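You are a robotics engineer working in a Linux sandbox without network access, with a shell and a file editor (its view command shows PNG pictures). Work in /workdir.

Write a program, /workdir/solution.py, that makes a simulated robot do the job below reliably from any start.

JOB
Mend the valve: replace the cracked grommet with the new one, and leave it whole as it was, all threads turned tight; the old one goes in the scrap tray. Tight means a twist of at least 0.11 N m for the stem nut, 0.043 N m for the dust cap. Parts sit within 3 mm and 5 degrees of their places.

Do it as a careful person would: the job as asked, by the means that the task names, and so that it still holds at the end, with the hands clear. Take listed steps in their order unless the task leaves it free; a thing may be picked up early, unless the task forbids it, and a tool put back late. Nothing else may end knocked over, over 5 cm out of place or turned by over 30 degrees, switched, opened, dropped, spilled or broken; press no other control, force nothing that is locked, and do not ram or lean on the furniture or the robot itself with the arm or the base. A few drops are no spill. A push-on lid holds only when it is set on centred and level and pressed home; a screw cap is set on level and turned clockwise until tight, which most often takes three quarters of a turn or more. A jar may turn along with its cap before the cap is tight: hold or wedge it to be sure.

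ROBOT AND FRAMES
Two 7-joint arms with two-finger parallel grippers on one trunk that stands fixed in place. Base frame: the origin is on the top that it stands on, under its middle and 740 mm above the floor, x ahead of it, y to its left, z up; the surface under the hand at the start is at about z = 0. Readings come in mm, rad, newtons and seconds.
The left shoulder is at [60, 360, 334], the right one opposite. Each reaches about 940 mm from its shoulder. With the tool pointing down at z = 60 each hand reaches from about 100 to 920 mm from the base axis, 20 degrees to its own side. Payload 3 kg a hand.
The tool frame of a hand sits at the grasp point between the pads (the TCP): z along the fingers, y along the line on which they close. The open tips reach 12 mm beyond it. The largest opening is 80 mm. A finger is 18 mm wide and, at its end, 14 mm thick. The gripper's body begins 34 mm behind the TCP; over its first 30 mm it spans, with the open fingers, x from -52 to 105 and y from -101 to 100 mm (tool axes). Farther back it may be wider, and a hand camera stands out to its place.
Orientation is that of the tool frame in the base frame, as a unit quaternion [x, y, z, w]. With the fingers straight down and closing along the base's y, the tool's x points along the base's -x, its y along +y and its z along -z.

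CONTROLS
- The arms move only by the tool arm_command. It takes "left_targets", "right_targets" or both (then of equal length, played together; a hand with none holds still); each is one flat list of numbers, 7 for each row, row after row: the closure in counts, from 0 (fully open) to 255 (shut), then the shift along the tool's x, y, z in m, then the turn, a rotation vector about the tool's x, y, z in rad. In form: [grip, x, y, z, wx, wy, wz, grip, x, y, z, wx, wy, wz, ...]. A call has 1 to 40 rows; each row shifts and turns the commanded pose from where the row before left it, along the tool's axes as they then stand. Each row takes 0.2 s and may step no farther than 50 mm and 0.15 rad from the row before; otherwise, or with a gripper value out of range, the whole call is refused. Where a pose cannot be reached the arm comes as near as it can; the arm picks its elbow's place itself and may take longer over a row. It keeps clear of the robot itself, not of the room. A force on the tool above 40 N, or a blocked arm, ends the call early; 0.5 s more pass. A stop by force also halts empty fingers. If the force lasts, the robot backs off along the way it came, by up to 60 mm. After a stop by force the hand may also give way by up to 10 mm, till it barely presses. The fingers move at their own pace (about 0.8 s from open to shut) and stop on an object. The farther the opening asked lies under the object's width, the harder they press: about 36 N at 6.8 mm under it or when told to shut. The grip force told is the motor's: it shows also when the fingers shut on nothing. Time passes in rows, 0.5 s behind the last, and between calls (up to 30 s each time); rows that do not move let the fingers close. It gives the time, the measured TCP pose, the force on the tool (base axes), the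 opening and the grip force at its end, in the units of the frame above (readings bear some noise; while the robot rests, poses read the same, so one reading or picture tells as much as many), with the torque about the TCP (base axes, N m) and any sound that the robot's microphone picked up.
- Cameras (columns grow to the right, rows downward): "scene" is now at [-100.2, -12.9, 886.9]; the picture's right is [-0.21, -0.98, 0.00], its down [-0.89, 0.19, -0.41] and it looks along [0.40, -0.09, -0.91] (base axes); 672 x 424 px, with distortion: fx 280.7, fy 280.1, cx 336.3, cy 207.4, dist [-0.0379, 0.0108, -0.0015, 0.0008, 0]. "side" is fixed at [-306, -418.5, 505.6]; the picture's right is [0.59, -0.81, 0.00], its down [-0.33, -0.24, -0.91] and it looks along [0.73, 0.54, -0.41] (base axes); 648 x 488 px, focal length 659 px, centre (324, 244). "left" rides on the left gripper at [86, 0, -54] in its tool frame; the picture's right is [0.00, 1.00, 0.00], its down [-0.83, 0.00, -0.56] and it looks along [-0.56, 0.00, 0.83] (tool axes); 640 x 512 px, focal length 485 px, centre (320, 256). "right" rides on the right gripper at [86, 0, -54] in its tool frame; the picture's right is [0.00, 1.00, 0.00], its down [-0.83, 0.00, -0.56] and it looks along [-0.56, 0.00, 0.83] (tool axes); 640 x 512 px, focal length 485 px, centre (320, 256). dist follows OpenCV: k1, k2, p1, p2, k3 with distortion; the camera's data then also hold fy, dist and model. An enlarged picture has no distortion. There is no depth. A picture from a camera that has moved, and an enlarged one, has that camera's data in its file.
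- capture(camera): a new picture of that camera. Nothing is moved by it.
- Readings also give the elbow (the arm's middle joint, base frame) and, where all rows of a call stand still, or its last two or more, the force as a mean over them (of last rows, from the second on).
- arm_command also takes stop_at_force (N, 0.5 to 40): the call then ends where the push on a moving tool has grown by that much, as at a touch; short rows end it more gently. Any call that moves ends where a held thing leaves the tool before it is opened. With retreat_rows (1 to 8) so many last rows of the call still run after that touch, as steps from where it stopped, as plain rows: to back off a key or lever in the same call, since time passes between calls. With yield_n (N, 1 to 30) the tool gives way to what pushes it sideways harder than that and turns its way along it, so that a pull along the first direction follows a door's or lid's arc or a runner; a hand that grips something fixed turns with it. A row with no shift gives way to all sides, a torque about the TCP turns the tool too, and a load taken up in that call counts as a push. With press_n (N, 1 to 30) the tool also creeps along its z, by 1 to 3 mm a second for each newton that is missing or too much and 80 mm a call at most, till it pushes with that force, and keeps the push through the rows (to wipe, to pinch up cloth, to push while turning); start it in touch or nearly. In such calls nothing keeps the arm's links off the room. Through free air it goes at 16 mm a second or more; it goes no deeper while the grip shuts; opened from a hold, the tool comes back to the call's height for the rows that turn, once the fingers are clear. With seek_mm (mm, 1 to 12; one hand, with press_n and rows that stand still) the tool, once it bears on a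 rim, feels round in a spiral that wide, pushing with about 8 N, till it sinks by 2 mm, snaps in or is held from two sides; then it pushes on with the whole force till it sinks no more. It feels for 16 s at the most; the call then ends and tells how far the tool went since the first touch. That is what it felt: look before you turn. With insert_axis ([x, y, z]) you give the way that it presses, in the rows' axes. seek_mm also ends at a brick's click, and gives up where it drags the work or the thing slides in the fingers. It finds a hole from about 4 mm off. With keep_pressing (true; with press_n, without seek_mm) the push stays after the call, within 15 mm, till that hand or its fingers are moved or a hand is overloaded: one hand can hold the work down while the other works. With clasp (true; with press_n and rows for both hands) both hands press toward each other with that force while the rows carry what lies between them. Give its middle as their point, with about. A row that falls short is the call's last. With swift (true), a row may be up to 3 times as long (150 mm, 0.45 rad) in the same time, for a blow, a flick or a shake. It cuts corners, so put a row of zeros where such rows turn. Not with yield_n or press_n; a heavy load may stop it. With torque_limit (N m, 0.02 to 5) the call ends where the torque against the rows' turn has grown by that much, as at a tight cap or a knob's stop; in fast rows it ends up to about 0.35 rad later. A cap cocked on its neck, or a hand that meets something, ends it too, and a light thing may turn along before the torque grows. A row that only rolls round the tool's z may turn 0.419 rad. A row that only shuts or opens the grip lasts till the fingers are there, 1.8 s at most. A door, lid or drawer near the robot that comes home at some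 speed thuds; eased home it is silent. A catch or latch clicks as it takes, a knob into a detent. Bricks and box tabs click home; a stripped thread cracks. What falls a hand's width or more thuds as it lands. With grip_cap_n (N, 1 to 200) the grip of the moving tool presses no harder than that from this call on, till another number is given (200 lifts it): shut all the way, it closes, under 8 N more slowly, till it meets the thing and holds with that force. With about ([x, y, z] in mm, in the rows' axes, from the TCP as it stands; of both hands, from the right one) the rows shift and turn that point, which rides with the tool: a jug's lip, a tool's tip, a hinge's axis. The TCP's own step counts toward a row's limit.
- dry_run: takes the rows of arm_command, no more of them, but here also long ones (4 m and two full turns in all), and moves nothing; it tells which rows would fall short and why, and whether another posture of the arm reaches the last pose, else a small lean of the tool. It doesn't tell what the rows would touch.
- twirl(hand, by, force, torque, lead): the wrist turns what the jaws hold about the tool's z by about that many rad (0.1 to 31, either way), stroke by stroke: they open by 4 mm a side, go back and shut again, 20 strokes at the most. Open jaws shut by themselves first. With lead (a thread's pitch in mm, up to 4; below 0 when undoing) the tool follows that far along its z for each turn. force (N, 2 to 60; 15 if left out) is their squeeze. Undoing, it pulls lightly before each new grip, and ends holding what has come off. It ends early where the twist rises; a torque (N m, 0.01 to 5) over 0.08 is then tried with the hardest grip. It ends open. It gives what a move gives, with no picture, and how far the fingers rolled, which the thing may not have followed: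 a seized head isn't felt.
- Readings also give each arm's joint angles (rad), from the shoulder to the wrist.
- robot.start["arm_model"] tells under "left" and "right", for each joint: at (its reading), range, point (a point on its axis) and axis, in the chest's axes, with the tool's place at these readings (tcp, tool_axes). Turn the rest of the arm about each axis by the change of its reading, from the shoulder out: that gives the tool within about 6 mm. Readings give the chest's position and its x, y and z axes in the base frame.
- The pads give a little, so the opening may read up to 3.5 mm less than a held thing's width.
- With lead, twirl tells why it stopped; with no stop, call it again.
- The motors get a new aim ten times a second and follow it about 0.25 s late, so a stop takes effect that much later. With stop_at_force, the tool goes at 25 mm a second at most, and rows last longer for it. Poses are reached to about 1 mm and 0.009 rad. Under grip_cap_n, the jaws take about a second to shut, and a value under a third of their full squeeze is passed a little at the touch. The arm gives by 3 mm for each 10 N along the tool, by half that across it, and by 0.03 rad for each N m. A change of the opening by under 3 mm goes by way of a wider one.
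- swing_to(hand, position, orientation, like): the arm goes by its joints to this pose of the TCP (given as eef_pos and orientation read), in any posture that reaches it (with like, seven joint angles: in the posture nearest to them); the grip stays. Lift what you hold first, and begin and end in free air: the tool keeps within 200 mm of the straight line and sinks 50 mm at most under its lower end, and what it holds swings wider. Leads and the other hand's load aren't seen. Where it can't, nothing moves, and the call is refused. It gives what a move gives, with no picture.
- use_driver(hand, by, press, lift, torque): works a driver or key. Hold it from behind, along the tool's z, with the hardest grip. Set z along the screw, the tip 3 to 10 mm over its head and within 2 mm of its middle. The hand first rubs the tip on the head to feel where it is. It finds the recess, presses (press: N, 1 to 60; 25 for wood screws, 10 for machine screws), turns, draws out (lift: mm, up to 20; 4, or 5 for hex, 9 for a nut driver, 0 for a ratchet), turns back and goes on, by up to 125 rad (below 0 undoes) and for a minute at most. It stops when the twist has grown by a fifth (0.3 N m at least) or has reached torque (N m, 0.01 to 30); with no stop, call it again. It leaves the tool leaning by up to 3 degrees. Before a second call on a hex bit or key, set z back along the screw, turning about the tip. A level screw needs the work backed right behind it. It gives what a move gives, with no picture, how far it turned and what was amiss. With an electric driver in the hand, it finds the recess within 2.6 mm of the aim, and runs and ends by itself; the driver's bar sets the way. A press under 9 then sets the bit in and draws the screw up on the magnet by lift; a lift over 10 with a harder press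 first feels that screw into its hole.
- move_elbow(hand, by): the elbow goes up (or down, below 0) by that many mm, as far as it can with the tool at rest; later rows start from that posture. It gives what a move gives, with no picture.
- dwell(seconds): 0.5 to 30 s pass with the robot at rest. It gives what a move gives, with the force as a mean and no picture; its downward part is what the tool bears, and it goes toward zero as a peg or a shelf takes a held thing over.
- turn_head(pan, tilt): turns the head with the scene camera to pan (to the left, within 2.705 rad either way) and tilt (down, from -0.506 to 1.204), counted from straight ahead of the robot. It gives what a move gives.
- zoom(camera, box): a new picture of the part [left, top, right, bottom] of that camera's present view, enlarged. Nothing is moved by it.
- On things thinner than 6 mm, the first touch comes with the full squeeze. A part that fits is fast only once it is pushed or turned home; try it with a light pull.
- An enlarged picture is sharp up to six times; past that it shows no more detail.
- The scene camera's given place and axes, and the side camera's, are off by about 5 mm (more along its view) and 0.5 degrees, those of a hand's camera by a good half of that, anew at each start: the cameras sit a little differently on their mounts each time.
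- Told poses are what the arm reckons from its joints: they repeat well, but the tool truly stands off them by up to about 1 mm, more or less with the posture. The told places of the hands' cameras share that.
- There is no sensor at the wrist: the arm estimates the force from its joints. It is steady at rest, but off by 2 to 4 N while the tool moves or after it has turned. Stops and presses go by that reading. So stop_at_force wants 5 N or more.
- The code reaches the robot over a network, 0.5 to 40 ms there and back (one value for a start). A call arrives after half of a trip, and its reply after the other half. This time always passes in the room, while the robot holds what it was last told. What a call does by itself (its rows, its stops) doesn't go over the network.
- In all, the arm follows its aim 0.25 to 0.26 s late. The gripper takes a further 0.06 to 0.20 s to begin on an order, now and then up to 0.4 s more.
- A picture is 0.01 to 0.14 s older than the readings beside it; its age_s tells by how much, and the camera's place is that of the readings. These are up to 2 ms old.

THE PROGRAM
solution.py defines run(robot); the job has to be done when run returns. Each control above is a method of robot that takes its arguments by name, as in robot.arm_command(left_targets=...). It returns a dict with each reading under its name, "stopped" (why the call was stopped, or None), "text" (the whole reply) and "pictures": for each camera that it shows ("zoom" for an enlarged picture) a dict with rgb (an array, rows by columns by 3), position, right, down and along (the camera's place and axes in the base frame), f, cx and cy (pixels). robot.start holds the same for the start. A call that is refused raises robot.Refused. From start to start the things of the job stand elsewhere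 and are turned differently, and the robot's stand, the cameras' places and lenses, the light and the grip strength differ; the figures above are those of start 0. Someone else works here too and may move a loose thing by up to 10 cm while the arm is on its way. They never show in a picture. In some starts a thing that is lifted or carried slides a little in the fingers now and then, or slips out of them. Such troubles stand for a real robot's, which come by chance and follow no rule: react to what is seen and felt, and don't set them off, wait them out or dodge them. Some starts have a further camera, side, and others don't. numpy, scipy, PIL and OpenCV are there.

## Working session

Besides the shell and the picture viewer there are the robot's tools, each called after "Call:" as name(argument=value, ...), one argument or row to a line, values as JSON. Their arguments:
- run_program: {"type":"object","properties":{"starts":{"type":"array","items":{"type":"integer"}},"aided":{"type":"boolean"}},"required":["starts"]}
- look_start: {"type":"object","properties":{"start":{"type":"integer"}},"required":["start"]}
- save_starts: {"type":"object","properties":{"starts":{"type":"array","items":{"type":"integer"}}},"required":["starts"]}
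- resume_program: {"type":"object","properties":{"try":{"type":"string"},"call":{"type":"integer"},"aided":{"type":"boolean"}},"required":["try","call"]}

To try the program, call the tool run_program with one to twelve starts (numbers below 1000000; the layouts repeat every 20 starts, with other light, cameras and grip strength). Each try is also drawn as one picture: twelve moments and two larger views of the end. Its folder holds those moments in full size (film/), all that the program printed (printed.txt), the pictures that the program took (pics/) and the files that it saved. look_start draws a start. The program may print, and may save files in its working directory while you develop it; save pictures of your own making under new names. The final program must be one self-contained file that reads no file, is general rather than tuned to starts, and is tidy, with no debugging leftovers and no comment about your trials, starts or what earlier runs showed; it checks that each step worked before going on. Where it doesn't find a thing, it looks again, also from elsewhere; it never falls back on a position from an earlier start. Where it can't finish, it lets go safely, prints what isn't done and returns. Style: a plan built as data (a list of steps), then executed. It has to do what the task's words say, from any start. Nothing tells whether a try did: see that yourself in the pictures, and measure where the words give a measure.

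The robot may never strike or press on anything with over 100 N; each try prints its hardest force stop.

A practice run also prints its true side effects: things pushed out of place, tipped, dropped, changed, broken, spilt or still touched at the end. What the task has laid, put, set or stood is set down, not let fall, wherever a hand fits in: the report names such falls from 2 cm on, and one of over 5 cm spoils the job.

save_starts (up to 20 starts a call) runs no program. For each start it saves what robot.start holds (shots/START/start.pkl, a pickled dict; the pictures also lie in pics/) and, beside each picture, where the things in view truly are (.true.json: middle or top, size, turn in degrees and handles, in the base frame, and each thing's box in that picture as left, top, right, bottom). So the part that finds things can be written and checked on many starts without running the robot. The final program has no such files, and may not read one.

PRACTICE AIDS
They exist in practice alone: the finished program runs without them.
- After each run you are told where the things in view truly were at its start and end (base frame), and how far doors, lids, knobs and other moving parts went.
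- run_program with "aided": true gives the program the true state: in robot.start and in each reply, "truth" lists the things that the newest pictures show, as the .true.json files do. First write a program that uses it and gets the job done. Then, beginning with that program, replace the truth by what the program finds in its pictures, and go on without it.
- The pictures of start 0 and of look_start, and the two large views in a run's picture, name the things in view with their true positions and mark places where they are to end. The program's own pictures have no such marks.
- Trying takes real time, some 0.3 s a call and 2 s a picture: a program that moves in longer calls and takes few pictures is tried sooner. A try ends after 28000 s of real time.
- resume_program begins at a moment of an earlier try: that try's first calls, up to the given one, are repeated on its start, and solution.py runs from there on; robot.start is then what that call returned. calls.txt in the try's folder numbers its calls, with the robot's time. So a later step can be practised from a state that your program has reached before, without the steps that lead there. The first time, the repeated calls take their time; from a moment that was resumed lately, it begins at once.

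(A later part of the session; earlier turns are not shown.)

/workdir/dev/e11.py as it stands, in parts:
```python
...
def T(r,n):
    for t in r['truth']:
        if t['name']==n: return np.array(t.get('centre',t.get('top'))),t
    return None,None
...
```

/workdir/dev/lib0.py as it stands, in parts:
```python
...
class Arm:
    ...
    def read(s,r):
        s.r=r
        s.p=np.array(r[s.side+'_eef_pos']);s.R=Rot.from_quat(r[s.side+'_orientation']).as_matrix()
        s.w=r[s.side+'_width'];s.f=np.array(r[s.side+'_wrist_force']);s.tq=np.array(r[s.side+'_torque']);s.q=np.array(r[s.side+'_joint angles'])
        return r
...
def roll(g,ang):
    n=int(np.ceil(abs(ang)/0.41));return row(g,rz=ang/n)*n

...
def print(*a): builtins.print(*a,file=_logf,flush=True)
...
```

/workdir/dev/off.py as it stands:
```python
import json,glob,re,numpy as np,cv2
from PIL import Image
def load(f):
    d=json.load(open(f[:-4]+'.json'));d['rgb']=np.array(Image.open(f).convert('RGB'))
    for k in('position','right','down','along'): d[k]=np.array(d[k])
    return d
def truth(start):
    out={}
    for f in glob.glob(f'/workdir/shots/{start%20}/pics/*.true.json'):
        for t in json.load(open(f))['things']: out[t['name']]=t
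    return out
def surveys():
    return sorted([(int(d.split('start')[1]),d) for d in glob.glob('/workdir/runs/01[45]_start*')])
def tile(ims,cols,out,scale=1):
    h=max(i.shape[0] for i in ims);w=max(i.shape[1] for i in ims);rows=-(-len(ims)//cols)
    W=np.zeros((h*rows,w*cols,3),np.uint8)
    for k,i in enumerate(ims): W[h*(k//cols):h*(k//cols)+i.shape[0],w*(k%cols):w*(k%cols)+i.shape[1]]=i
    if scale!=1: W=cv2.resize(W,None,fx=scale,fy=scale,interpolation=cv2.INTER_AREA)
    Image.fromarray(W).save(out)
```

View /workdir/pics/a.png

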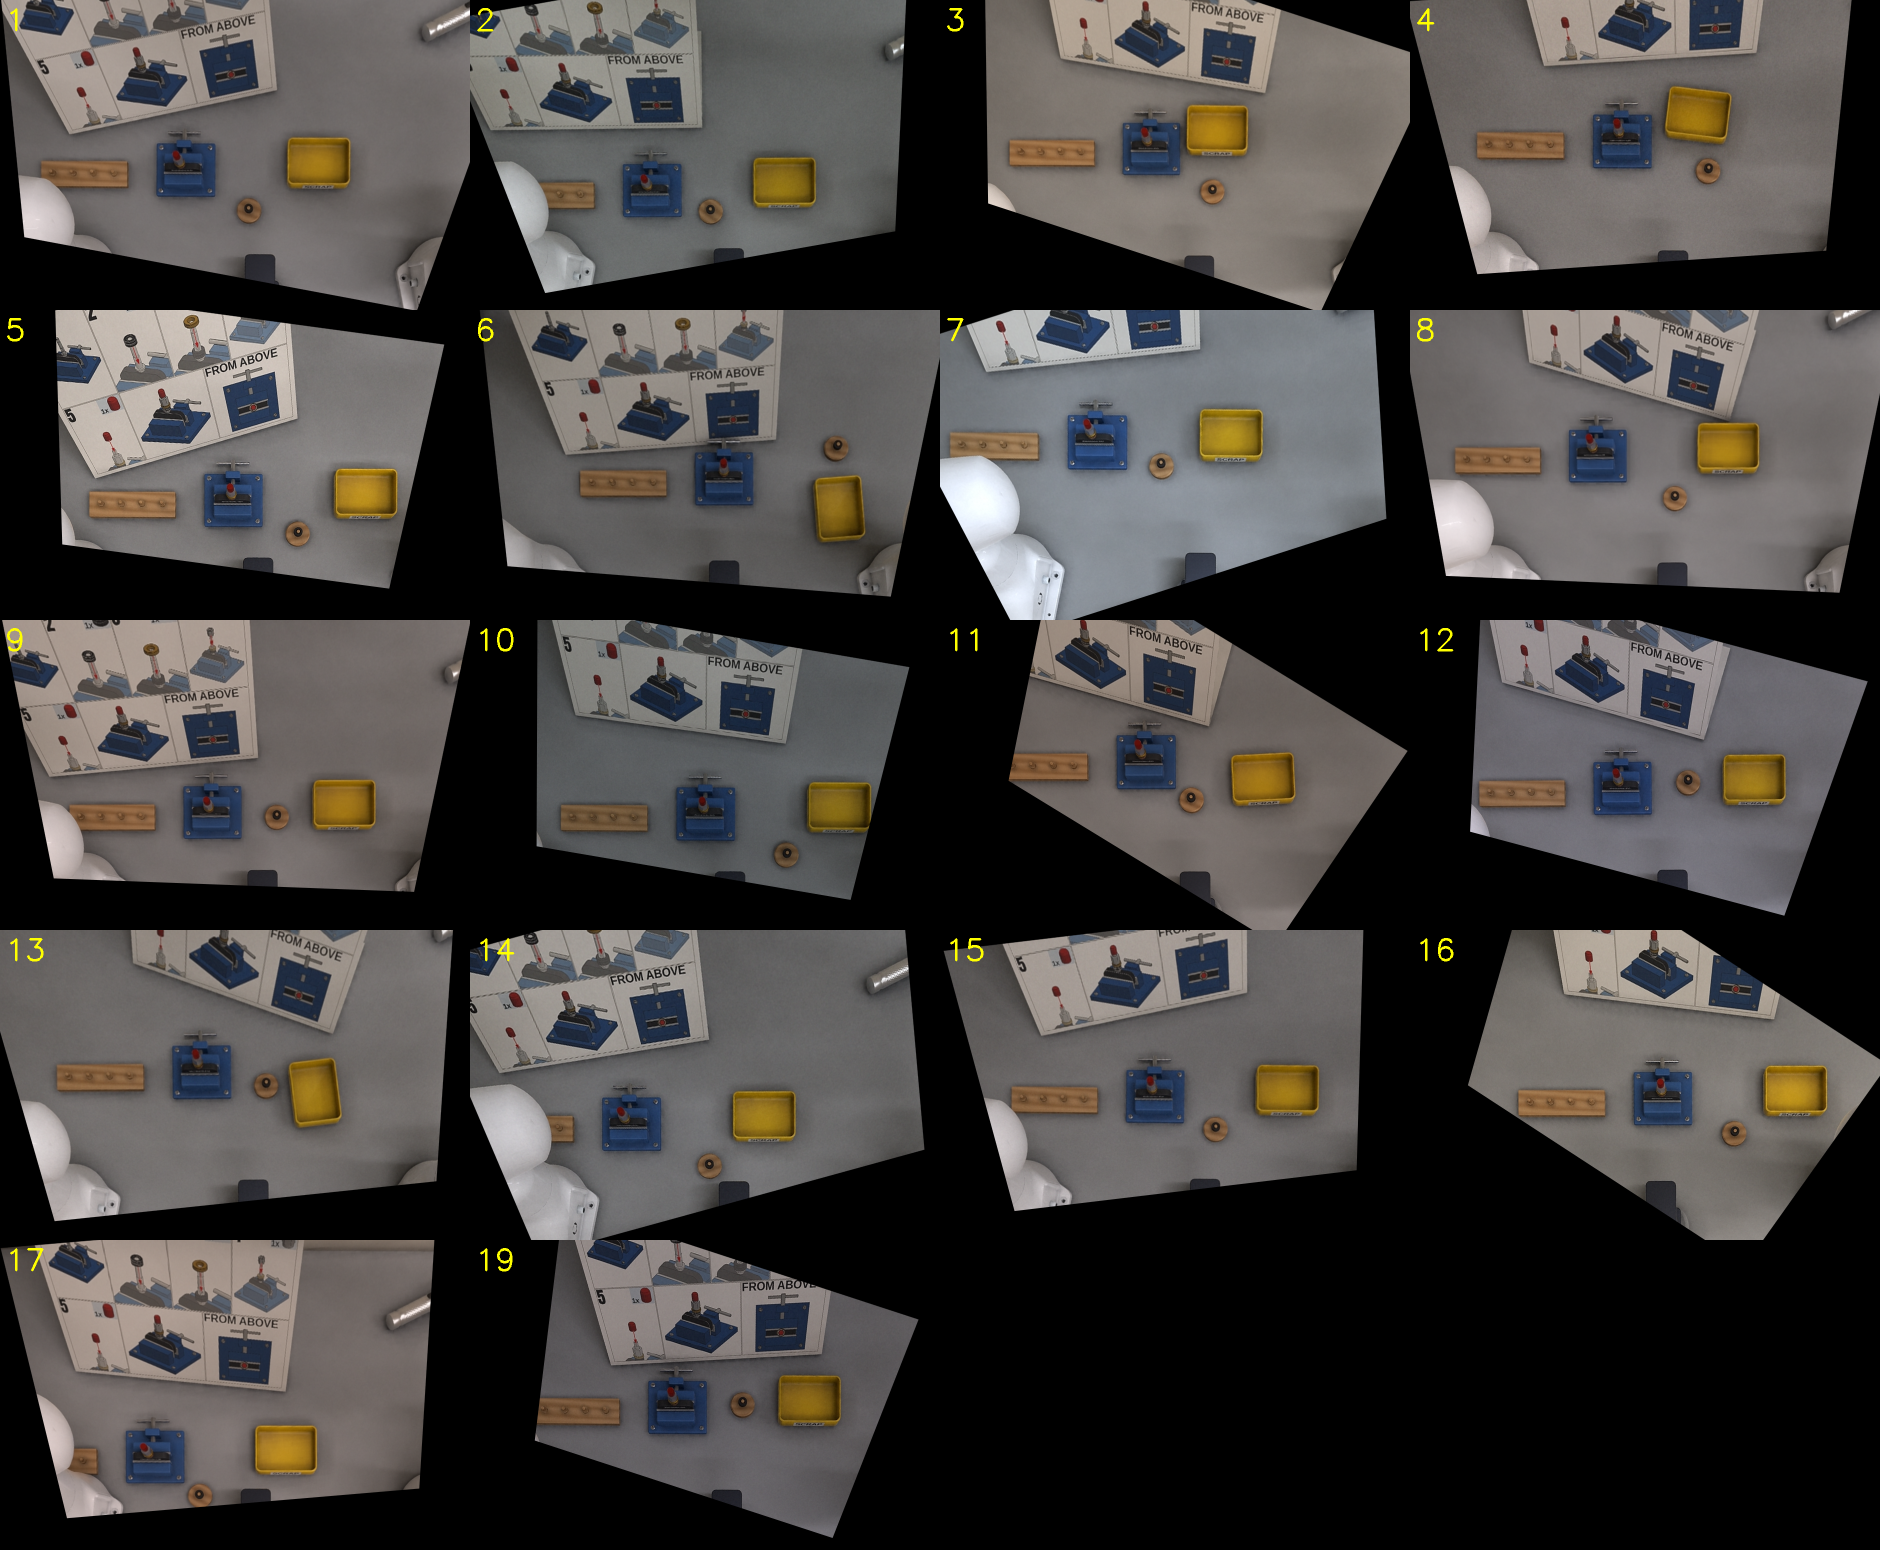

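```bash
cd /workdir && cat > dev/t2.py <<'E'
import sys;sys.path.insert(0,'dev')
from off import *
fs=['005_start0/pics/067_zoom','006_start0/pics/138_zoom','006_start0/pics/157_zoom','006_start0/pics/181_zoom','006_start0/pics/167_zoom','014_start1/pics/011_zoom','014_start1/pics/035_zoom','008_start0/pics/223_zoom']
boxes=[(315,210),(318,235),(325,180),(330,170),(318,350),(375,230),(380,355),(315,375)]
ims=[]
for f,(u,v) in zip(fs,boxes):
    g=glob.glob('runs/*_'+f.split('_',1)[1]+'.png')
    g=[x for x in g if x.startswith('runs/'+f[:2])]
    print(g)
    c=load(g[0]);h=130
    im=cv2.getRectSubPix(c['rgb'],(2*h,2*h),(u,v))
    im=(255*(im/im.max())**0.7).astype('u1')
    ims.append(cv2.resize(im,None,fx=1.8,fy=1.8,interpolation=cv2.INTER_CUBIC))
tile(ims,4,'pics/a.png')
E
python3 dev/t2.py
```

```text
['runs/006_start0/pics/067_zoom.png']
['runs/006_start0/pics/138_zoom.png']
['runs/008_start0/pics/157_zoom.png']
['runs/008_start0/pics/181_zoom.png']
['runs/008_start0/pics/167_zoom.png']
['runs/014_start1/pics/011_zoom.png']
['runs/014_start1/pics/035_zoom.png']
['runs/009_start0/pics/223_zoom.png']
```

View /workdir/pics/a.png

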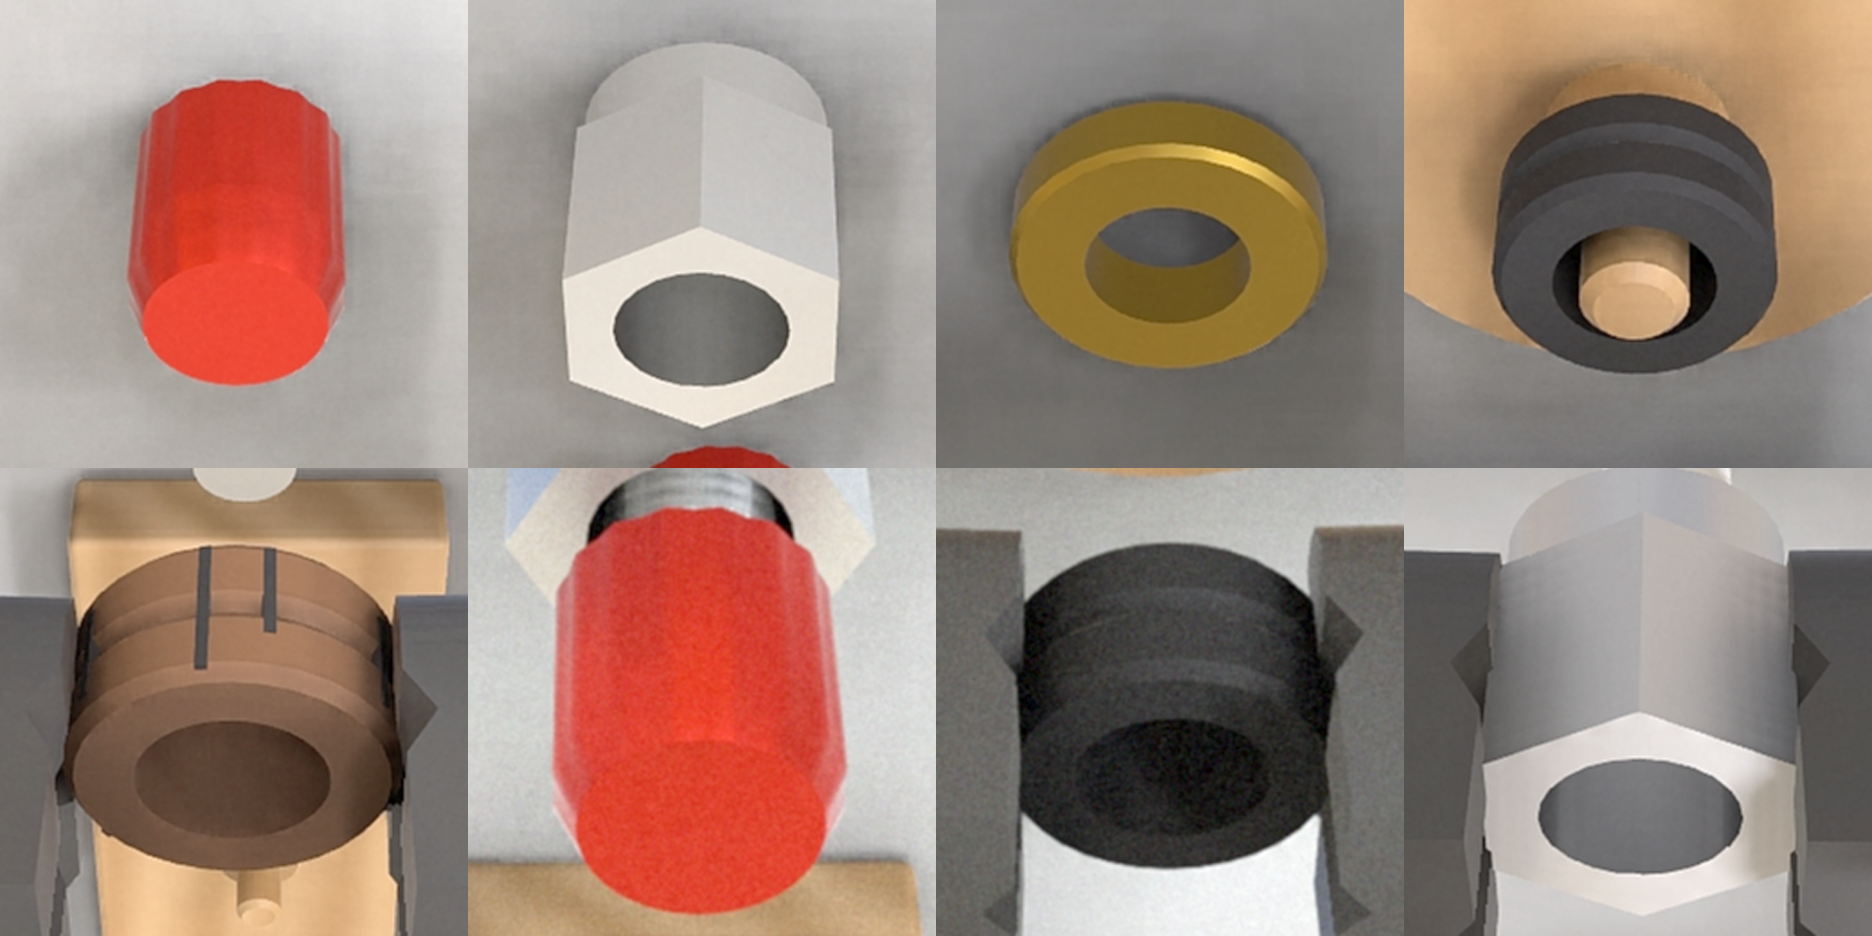

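```bash
cd /workdir && cat > dev/t3.py <<'E'
import sys;sys.path.insert(0,'dev')
from off import *
from scipy.optimize import minimize
from scipy.ndimage import map_coordinates
def proj(c,P):
    d=np.asarray(P,float)-c['position'];z=d@c['along']
    return np.stack([c['cx']+c['f']*(d@c['right'])/z,c['cy']+c['f']*(d@c['down'])/z],-1)-0.5
def hit(c,u,v,z):
    r=c['along']+c['right']*(u-c['cx'])/c['f']+c['down']*(v-c['cy'])/c['f']
    return c['position']+r*(z-c['position'][2])/r[2]
def field(rgb,s):
    I=cv2.GaussianBlur(np.sqrt(rgb.astype('f4')+4),(0,0),1.2)
    gx=cv2.Sobel(I,-1,1,0);gy=cv2.Sobel(I,-1,0,1)
    C=(gx*gx-gy*gy).sum(2);S=(2*gx*gy).sum(2);M=(gx*gx+gy*gy).sum(2)
    N=cv2.dilate(M,np.ones((5,5)))+12*np.median(M)
    return cv2.GaussianBlur(C/N,(0,0),s),cv2.GaussianBlur(S/N,(0,0),s)
def ring(r,z,n=48,a0=0):
    a=np.arange(n)*2*np.pi/n+a0;return np.stack([r*np.cos(a),r*np.sin(a),0*a+z],1)
def samples(curves):
    P=[];A=[];W=[]
    for q in curves:
        for a,b in zip(q,np.roll(q,-1,0)):
            L=np.hypot(*(b-a));n=int(L/3)+1;t=(np.arange(n)+.5)/n
            P.append(a+t[:,None]*(b-a));A+= [np.arctan2(*(b-a)[::-1])+np.pi/2]*n;W+=[L/n]*n
    return np.concatenate(P),np.array(A),np.array(W)
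def model(kind,x):
    if kind=='cap': return [ring(x[0],0),ring(6.35,x[1]),ring(x[2],13)],[ring(x[2],13)]
    if kind=='washer': return [ring(x[3],0),ring(9.5,x[0]),ring(x[1],4)],[ring(x[2],4),ring(x[1],4)]
    if kind=='grom': return [ring(x[3],0),ring(8.5,1),ring(8.5,x[0]),ring(x[1],8)],[ring(x[2],8),ring(x[1],8)]
    if kind=='nut': return [ring(x[0],0),ring(8.66,x[1],6,x[3]),ring(8.66,15,6,x[3])],[ring(x[2],15),ring(8.66,15,6,x[3])]
jobs=[('006_start0/pics/067_zoom','cap',(315,210),6.5,[6.35,10.5,5.4]),('014_start1/pics/011_zoom','cap',(375,230),96.5,[6.35,10.5,5.4]),
('006_start0/pics/138_zoom','nut',(318,235),7.5,[7.2,4,4.8,np.pi/2]),('008_start0/pics/157_zoom','washer',(325,180),2,[3.2,8.8,4.85,9.5]),
('008_start0/pics/181_zoom','grom',(330,170),20,[7,7.8,4.8,8.4]),('008_start0/pics/167_zoom','grom',(318,355),None,[7,7.8,4.8,8.4]),('014_start1/pics/035_zoom','grom',(380,357),None,[7,7.8,4.8,8.4]),('009_start0/pics/223_zoom','nut',(315,370),None,[7.2,4,4.8,np.pi/2])]
H={'cap':13,'nut':15,'washer':4,'grom':8};ims=[]
for f,kind,uv,z,x0 in jobs:
    c=load('runs/'+f+'.png')
    if z is None: z=c['position'][2]-54-7
    p=hit(c,*uv,z)-[0,0,H[kind]/2]
    def curves(x):
        rs,inner=model(kind,x[3:])
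        q=proj(c,np.concatenate(rs)+x[:3]);h=q[cv2.convexHull(q.astype('f4'),returnPoints=False).ravel()]
        return [h]+[proj(c,r+x[:3]) for r in inner]
    x=np.r_[p,x0]
    for s in (4,2,1):
        C,S=field(c['rgb'],s)
        def cost(x):
            P,A,W=samples(curves(x))
            return -np.sum(W*(map_coordinates(C,P.T[::-1],order=1)*np.cos(2*A)+map_coordinates(S,P.T[::-1],order=1)*np.sin(2*A)))/W.sum()
        if s==4:
            r=minimize(lambda d:cost(np.r_[x[:3]+d,x[3:]]),np.zeros(3),method='Nelder-Mead',options=dict(initial_simplex=np.r_[np.zeros((1,3)),np.eye(3)*.5]));x[:3]+=r.x
        else:
            r=minimize(cost,x,method='Nelder-Mead',options=dict(initial_simplex=x+np.r_[np.zeros((1,len(x))),np.eye(len(x))*.1],maxfev=1500));x=r.x
    print(kind,np.round(x,2),round(r.fun,2))
    im=(255*(c['rgb']/255.)**.6).astype('u1')
    for q in curves(x): cv2.polylines(im,[np.int32(q*16)],True,(0,255,0),1,cv2.LINE_AA,4)
    ims.append(cv2.resize(cv2.getRectSubPix(im,(280,280),uv),None,fx=1.6,fy=1.6))
tile(ims,4,'pics/a.png')
E
time python3 dev/t3.py
```

```text
cap [192.01 -38.57   1.69   6.25   8.71   5.22] -0.57
cap [246.55 150.66  88.69   6.24   8.34   5.21] -0.49
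nut [192.95 -77.14   2.13   7.47   4.62   4.89   1.57] -0.6
washer [152.37 -98.68   1.32   3.24   9.     4.96   9.53] -0.64
grom [289.18  -7.51  17.02   7.22   7.87   4.85   7.89] -0.5
grom [252.58 101.62 112.4    6.24   8.01   4.96   8.24] -0.5
grom [177.28  28.97  37.13   4.     8.15   5.09   8.44] -0.42
nut [249.64 102.52 104.1    7.59   3.78   4.92   2.08] -0.45
real	0m15.040s
user	0m15.083s
sys	0m0.100s
```

View /workdir/pics/a.png

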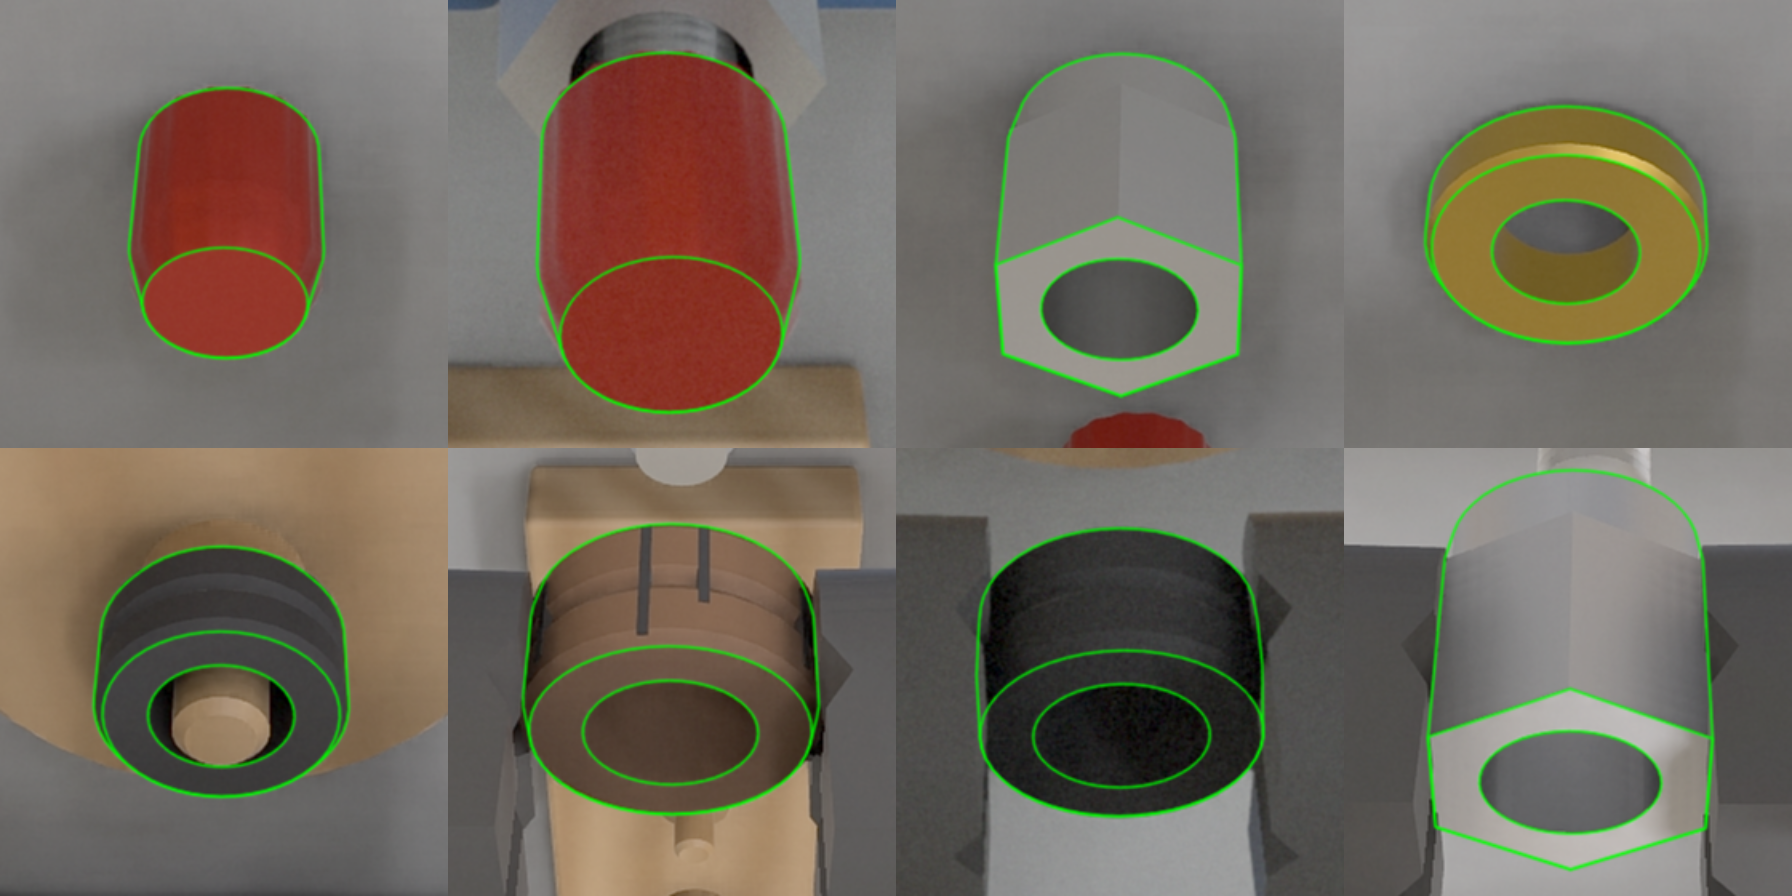

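```bash
cd /workdir && cat > src/a_head.py <<'E'
"""Mend the valve in the vise: swap its cracked grommet for the new one.

One arm strips the stem, parks the good parts on the table, lays the old grommet in the
scrap tray and builds the valve up again. Lengths are in mm, angles in degrees, forces in N.
"""
from dataclasses import dataclass
from functools import cached_property

import cv2
import numpy as np
from scipy.ndimage import map_coordinates
from scipy.optimize import least_squares, minimize
from scipy.spatial.transform import Rotation


class Trouble(Exception):
    """A step did not work out; it may be tried again."""


# ---------------------------------------------------------------- the things of the job

@dataclass(frozen=True)
class Part:
    name: str
    colour: str
    rings: tuple          # its outline from the underside up: (radius, height, corners)
    bores: tuple          # radius of the hole in its underside and in its top
    width: float          # between the pads
    seat: float           # height of its underside on the whole valve
    hold: float           # the TCP grips it this far over its underside
    pitch: float = 0      # of its thread
    thread: float = 0     # from where its thread takes down to its seat
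    wrench: float = 0     # the squeeze at which its faces force the jaws apart only when it is tight
    spread: float = 0     # how far they are to force the jaws apart

    @property
    def height(self):
        return self.rings[-1][1]

    @property
    def has_flats(self):
        return self.rings[-1][2] != ROUND


ROUND = 48
GROMMET = ((8.0, 0, ROUND), (8.5, 1, ROUND), (8.5, 7, ROUND), (8.0, 8, ROUND))
OLD = Part("cracked grommet", "brown", GROMMET, (4.9, 4.9), width=17, seat=58, hold=12)
NEW = Part("new grommet", "black", GROMMET, (4.9, 4.9), width=17, seat=58, hold=12)
WASHER = Part("seat washer", "gold", ((9.5, 0, ROUND), (9.5, 3.3, ROUND), (9.0, 4, ROUND)),
              (4.95, 4.95), width=19, seat=66, hold=12)
NUT = Part("stem nut", "grey", ((7.5, 0, ROUND), (8.66, 4, 6), (8.66, 15, 6)),
           (4.9, 4.9), width=15, seat=70, hold=15, pitch=1.05, thread=7.5, wrench=30, spread=0.9)
CAP = Part("dust cap", "red", ((6.3, 0, ROUND), (6.35, 9, ROUND), (5.2, 13, ROUND)),
           (3.9, 0), width=12, seat=90, hold=13, pitch=0.8, thread=3.5, wrench=24, spread=0.35)

STEM_TOP = 100
TRAY_SIZE, TRAY_RIM, TRAY_FLOOR = (120, 90), 28, 4
PEG_SHOULDER = 16         # the new grommet waits on a peg, at this height
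TIP = 12                  # the finger tips reach this far beyond the TCP
TRAVEL = 128              # a TCP this high carries a part over everything on the bench
X, Y, Z = np.eye(3)


# ---------------------------------------------------------------- geometry

def turn(axis, degrees):
    return Rotation.from_rotvec(np.radians(degrees) * np.asarray(axis)).as_matrix()


def wrap(degrees, period=360):
    return (degrees + period / 2) % period - period / 2


def heading(vector):
    return np.degrees(np.arctan2(vector[1], vector[0]))


def at_height(point, z):
    return np.array([point[0], point[1], z], float)


def apart(a, b):
    """The distance between two points as seen from above."""
    return np.linalg.norm(np.asarray(a)[..., :2] - np.asarray(b)[..., :2], axis=-1)


def ring(radius, z, corners=ROUND):
    angles = np.arange(corners) * 2 * np.pi / corners
    return np.stack([radius * np.cos(angles), radius * np.sin(angles), np.full(corners, float(z))], 1)


def tool_axes(yaw, lean=0):
    """The tool pointing down, turned by yaw about the vertical and leaning about its own y."""
    return turn(Z, yaw) @ turn(Y, 180 + lean)


@dataclass
class Pose:
    """Where a part is: its middle, and its axes (z from underside to top, y across two flats)."""
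    middle: np.ndarray
    axes: np.ndarray
    score: float = 0.0

    @property
    def tilt(self):
        return np.degrees(np.arccos(np.clip(self.axes[2, 2], -1, 1)))

    @property
    def spin(self):
        return heading(self.axes[:, 1]) - 90


def standing(part, point, floor, spin=0):
    return Pose(at_height(point, floor + part.height / 2), turn(Z, spin))


def spins(part):
    return range(0, 60, 10) if part.has_flats else (0,)


E
cat > src/b_see.py <<'E'
# ---------------------------------------------------------------- pictures

def disc(size):
    return cv2.getStructuringElement(cv2.MORPH_ELLIPSE, (size, size))


def blobs(mask, least=1):
    """The pixels (column, row) of each patch of a mask, the largest first."""
    count, labels, stats, _ = cv2.connectedComponentsWithStats(mask.astype(np.uint8))
    order = sorted(range(1, count), key=lambda k: -stats[k, cv2.CC_STAT_AREA])
    return [np.argwhere(labels == k)[:, ::-1] for k in order if stats[k, cv2.CC_STAT_AREA] >= least]


class View:
    """A picture with its camera. mount is the camera's shift and turn off its told place."""

    def __init__(self, picture, mount=np.zeros(6)):
        told = np.array([picture["right"], picture["down"], picture["along"]], float).T
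        self.picture = picture
        self.rgb = picture["rgb"]
        self.eye = np.asarray(picture["position"]) + told @ mount[:3]
        self.axes = told @ turn(mount[3:], 1)
        self.focal = picture["f"]
        self.centre = np.array([picture["cx"], picture["cy"]]) - 0.5
        self.size = np.array(self.rgb.shape[1::-1])

    def project(self, points):
        local = (np.asarray(points) - self.eye) @ self.axes
        return self.centre + self.focal * local[..., :2] / np.maximum(local[..., 2:], 1)

    def ground(self, pixels, z):
        """The points at height z that these pixels show."""
        flat = (np.asarray(pixels) - self.centre) / self.focal
        rays = flat @ self.axes[:, :2].T + self.axes[:, 2]
        return self.eye + rays * (z - self.eye[2]) / rays[..., 2:]

    def scale(self, point):
        """Pixels to the millimetre at that point."""
        return self.focal / np.linalg.norm(point - self.eye)

    def sample(self, mask, points):
        """The mask's value where the points show; nothing outside the picture."""
        pixels = np.moveaxis(self.project(points), -1, 0)
        return map_coordinates(mask.astype(np.uint8), pixels[::-1], order=0) > 0

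    @cached_property
    def colours(self):
        """A mask for each colour of the job, with the grey of the table as the white balance."""
        rgb = cv2.GaussianBlur(self.rgb.astype(np.float32), (0, 0), 1.0) + 1
        value = rgb.max(2)
        dull = (rgb.min(2) > 0.75 * value) & (value > 0.8 * value.mean())
        grey = np.median(rgb[dull], 0) if dull.mean() > 0.03 else np.full(3, value.mean(), np.float32)
        hue, saturation, value = cv2.split(cv2.cvtColor(rgb / grey, cv2.COLOR_RGB2HSV))

        def tint(middle, half, least):
            return (np.abs(wrap(hue - middle)) < half) & (saturation > least) & (value > 0.15)

        return {"red": tint(0, 12, 0.55), "brown": tint(18, 12, 0.35) & (value < 1.1),
                "wood": tint(28, 9, 0.35) & (value > 0.6), "gold": tint(43, 9, 0.55),
                "yellow": tint(48, 9, 0.7), "blue": tint(215, 25, 0.4),
                "black": (value < 0.5) & (saturation * value < 0.1),
                "grey": (saturation < 0.3) & (value > 0.3), "vivid": saturation * value > 0.2}

    @cached_property
    def slopes(self):
        """For each pixel: its edge's strength, and that times the cosine and sine of twice its direction."""
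        smooth = cv2.GaussianBlur(np.sqrt(self.rgb.astype(np.float32) + 4), (0, 0), 1.2)
        across, down = cv2.Sobel(smooth, -1, 1, 0), cv2.Sobel(smooth, -1, 0, 1)
        return [part.sum(2) for part in (across ** 2 + down ** 2, across ** 2 - down ** 2, 2 * across * down)]

    def edges(self, blur):
        """The directions of the edges, faint ones counting like strong ones."""
        strength, cosine, sine = self.slopes
        norm = cv2.dilate(strength, np.ones((5, 5))) + 12 * np.median(strength) + 0.05
        return cv2.GaussianBlur(np.dstack([cosine / norm, sine / norm]), (0, 0), max(blur, 0.7))

    @cached_property
    def bare(self):
        """The bare table: the largest patch without colour or edges."""
        strength = self.slopes[0]
        plain = (strength < max(1.5, 12 * np.median(strength))) & self.colours["grey"] & ~self.colours["vivid"]
        mask = np.zeros(plain.shape, np.uint8)
        for patch in blobs(cv2.erode(plain.astype(np.uint8), disc(7)))[:1]:
            mask[patch[:, 1], patch[:, 0]] = 1
        return cv2.dilate(mask, disc(11)) > 0


# ---------------------------------------------------------------- finding parts by their edges

def outline(view, part, pose):
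    """The closed lines that a part shows: its silhouette first, then the end that faces the camera."""
    def drawn(radius, z, corners=ROUND):
        return view.project(pose.middle + ring(radius, z - part.height / 2, corners) @ pose.axes.T)

    points = np.concatenate([drawn(*each) for each in part.rings])
    lines = [points[cv2.convexHull(points.astype(np.float32), returnPoints=False).ravel()]]
    toward = view.eye - pose.middle
    facing = pose.axes[:, 2] @ toward / np.linalg.norm(toward)
    if abs(facing) > 0.25:
        end = -1 if facing > 0 else 0
        lines.append(drawn(*part.rings[end]))
        if part.bores[end]:
            lines.append(drawn(part.bores[end], part.rings[end][1]))
    return lines


def stencil(view, part, pose):
    """Pixels along the outline, and the weights with which the edges there count toward a match."""
    pixels, steps = [], []
    for line in outline(view, part, pose):
        line = np.append(line, line[:1], 0) @ [1, 1j]
        way = np.append(0, np.cumsum(np.abs(np.diff(line))))
        even = np.interp(np.linspace(0, way[-1], 161), way, line)
        pixels.append((even[1:] + even[:-1]) / 2)
        steps.append(np.diff(even))
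    pixels, steps = np.concatenate(pixels), np.concatenate(steps)
    weights = -steps ** 2 / (np.abs(steps) + 1e-9) / np.abs(steps).sum()
    return np.stack([pixels.real, pixels.imag], 1), np.stack([weights.real, weights.imag], 1)


def agreement(view, edges, part, pose):
    pixels, weights = stencil(view, part, pose)
    return sum(map_coordinates(edges[..., k], pixels.T[::-1], order=1) @ weights[:, k] for k in (0, 1))


def slide(view, edges, part, pose, reach):
    """Shift a pose, level and by up to reach, to where its outline meets the most edges."""
    pixels, weights = stencil(view, part, pose)
    pixels = np.rint(pixels).astype(int)
    corner = pixels.min(0)
    size = pixels.max(0) - corner + 1
    pattern = np.zeros((size[1], size[0], 2), np.float32)
    np.add.at(pattern, (pixels[:, 1] - corner[1], pixels[:, 0] - corner[0]), weights)
    margin = int(reach * view.scale(pose.middle)) + 1
    cut = np.float32([[1, 0, margin - corner[0]], [0, 1, margin - corner[1]]])
    window = cv2.warpAffine(edges, cut, tuple(int(side) for side in size + 2 * margin))
    _, score, _, best = cv2.minMaxLoc(cv2.matchTemplate(window, pattern, cv2.TM_CCORR))
    return Pose(view.ground(view.project(pose.middle) + best - margin, pose.middle[2]), pose.axes, score)


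def polish(view, part, pose, shifts, turns=()):
    """The best pose near the given one, free to shift along and turn about the given axes."""
    def moved(by):
        swing = sum((5 * amount * axis for amount, axis in zip(by[len(shifts):], turns)), np.zeros(3))
        return Pose(pose.middle + by[:len(shifts)] @ np.array(shifts), turn(swing, 1) @ pose.axes)

    count = len(shifts) + len(turns)
    by = np.zeros(count)
    for blur, step in ((0.3, 0.6), (0.12, 0.25)):
        edges = view.edges(blur * view.scale(pose.middle))
        options = {"initial_simplex": by + step * np.eye(count + 1, count), "xatol": 0.02, "fatol": 1e-3}
        best = minimize(lambda x: -agreement(view, edges, part, moved(x)), by, method="Nelder-Mead", options=options)
        by = best.x
    found = moved(by)
    found.score = -best.fun
    return found


def tinted(view, part, pose):
    """The share of the part's silhouette that has its colour."""
    inside = np.zeros(view.rgb.shape[:2], np.uint8)
    cv2.fillConvexPoly(inside, np.rint(outline(view, part, pose)[0]).astype(np.int32), 1)
    return (view.colours[part.colour] & (inside > 0)).sum() / max(inside.sum(), 1)


def recognise(view, part, guesses, reach, shifts=(X, Y), turns=(), least=0.22):
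    """The pose of the part near one of the guesses, or None if the picture does not show it there."""
    edges = view.edges(0.35 * view.scale(guesses[0].middle))
    found = [slide(view, edges, part, guess, reach) for guess in guesses]
    found = [pose for pose in found if tinted(view, part, pose) > 0.3]
    if not found:
        return None
    best = max(found, key=lambda pose: pose.score)
    best = polish(view, part, best, shifts, (*turns, Z) if part.has_flats or 45 < best.tilt < 135 else turns)
    return best if best.score > least else None


# ---------------------------------------------------------------- finding the large things

def find_valve(view):
    """The stem's axis: a red cap over a blue vise that has bare table round it, unlike its printed pictures."""
    def likeness(point):
        vise = np.concatenate([ring(radius, 20) for radius in (30, 38, 46)]) + at_height(point, 0)
        round_it = np.concatenate([ring(radius, 0) for radius in (85, 95)]) + at_height(point, 0)
        return view.sample(view.colours["blue"], vise).mean() * view.sample(view.bare, round_it).mean()

    caps = [view.ground(patch.mean(0), CAP.seat + CAP.height / 2) for patch in blobs(view.colours["red"], 12)]
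    best = max(caps, key=likeness, default=None)
    return best if best is not None and likeness(best) > 0.25 else None


def find_spare(view):
    """The new grommet: a black patch in the middle of a small round wooden block."""
    def likeness(point):
        block, round_it = ring(20, 10) + at_height(point, 0), ring(38, 0) + at_height(point, 0)
        return view.sample(view.colours["wood"], block).mean() - view.sample(view.colours["wood"], round_it).mean()

    darks = [view.ground(patch.mean(0), PEG_SHOULDER + NEW.height / 2) for patch in blobs(view.colours["black"], 20)]
    best = max(darks, key=likeness, default=None)
    return best if best is not None and likeness(best) > 0.6 else None


def find_tray(view):
    """The middle of the yellow tray and its axes, x along its length; the score is the share of it in view."""
    for patch in blobs(cv2.morphologyEx(view.colours["yellow"].astype(np.uint8), cv2.MORPH_OPEN, disc(3)), 300)[:1]:
        middle, size, angle = cv2.minAreaRect(view.ground(patch, TRAY_RIM)[:, :2].astype(np.float32))
        share = min(max(size) / TRAY_SIZE[0], min(size) / TRAY_SIZE[1])
        if share > 0.35:
            return Pose(at_height(middle, TRAY_FLOOR), turn(Z, angle if size[0] > size[1] else angle + 90), share)
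    return None


E
cat > dev/t4.py <<'E'
import sys;sys.path.insert(0,'dev')
from off import *
exec(open('src/a_head.py').read()+open('src/b_see.py').read())
np.set_printoptions(precision=1,suppress=True)
ims=[]
for s,d in surveys():
    v=View(load(d+'/pics/003_zoom.png'));T=truth(s)
    V=find_valve(v);G=find_spare(v);S=find_tray(v)
    print(s,'noise %.2f'%np.median(v.slopes[0]),None if V is None else (V-T['stem nut']['centre'])[:2],None if G is None else (G-T['new grommet']['centre'])[:2],(S.middle-T['scrap']['top'])[:2],round(wrap(heading(S.axes[:,0])-T['scrap']['yaw'],180)),round(S.score,2))
    m=v.rgb.copy();m[v.bare]=m[v.bare]*[.5,1,.5]
    for k,c in dict(red=(255,0,0),wood=(255,150,80),yellow=(255,255,0),blue=(0,0,255),black=(255,0,255)).items(): m[v.colours[k]]=c
    ims.append(m)
tile(ims,4,'pics/a.png',0.7)
E
time python3 dev/t4.py
```

```text
1 noise 0.11 [-2.6 -2.4] [-8.1 -2.9] [-7.7 -3.6] 0 0.99
2 noise 0.21 [6.3 4.4] [4.8 4.4] [5.  5.3] 0 0.99
3 noise 0.09 [-10.5  -3.9] [-12.9   0.2] [-16.4  -0.3] 0 0.96
4 noise 0.22 [ 4.4 -5.1] [ 0.  -5.4] [-1.  -5.3] 0 0.99
5 noise 0.21 [6.  2.3] [5.3 3.7] [2.2 5.1] 0 0.99
6 noise 0.16 [ 0.3 10.8] [-3.7 15.6] [-2.4 14.1] 0 1.0
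7 noise 0.09 [21.2  2.9] [16.3  1.8] [15.4  0.2] -1 0.99
8 noise 0.07 [-5.1 -6.9] [-7.4 -3.5] [-9.4 -2.5] 0 0.97
9 noise 0.12 [ 2.4 -5.2] [-0.6 -4.2] [ 0.4 -2.7] 0 0.99
10 noise 0.19 [ 0.2 -1.7] [-2.6 -1.9] [-5.1 -2. ] 0 1.01
11 noise 0.08 [2.4 6.6] [0.3 6. ] [-1.4  5.2] 0 1.0
12 noise 0.14 [ 0.8 -5.7] [-0.5 -4.2] [-1.3 -3.2] 0 0.99
13 noise 0.12 [ 2.7 15. ] [-1.  15.6] [ 0.7 15.8] 0 0.99
14 noise 0.19 [-0.8 -4.3] [-2.  -5.3] [-2.9 -5.6] 0 0.99
15 noise 0.16 [  4.9 -10.9] [-0.3 -8.8] [-2.5 -8.8] -1 0.99
16 noise 0.15 [-0.1 13.3] [-1.6 14.8] [-4.1 16.5] 0 0.99
17 noise 0.13 [3.9 7.2] [1.4 7.6] [ 1.2 10.1] 0 0.97
19 noise 0.19 [2.2 3.3] [-0.2  4.2] [-3.4  5.9] 0 0.99
real	0m5.010s
user	0m4.312s
sys	0m0.266s
```

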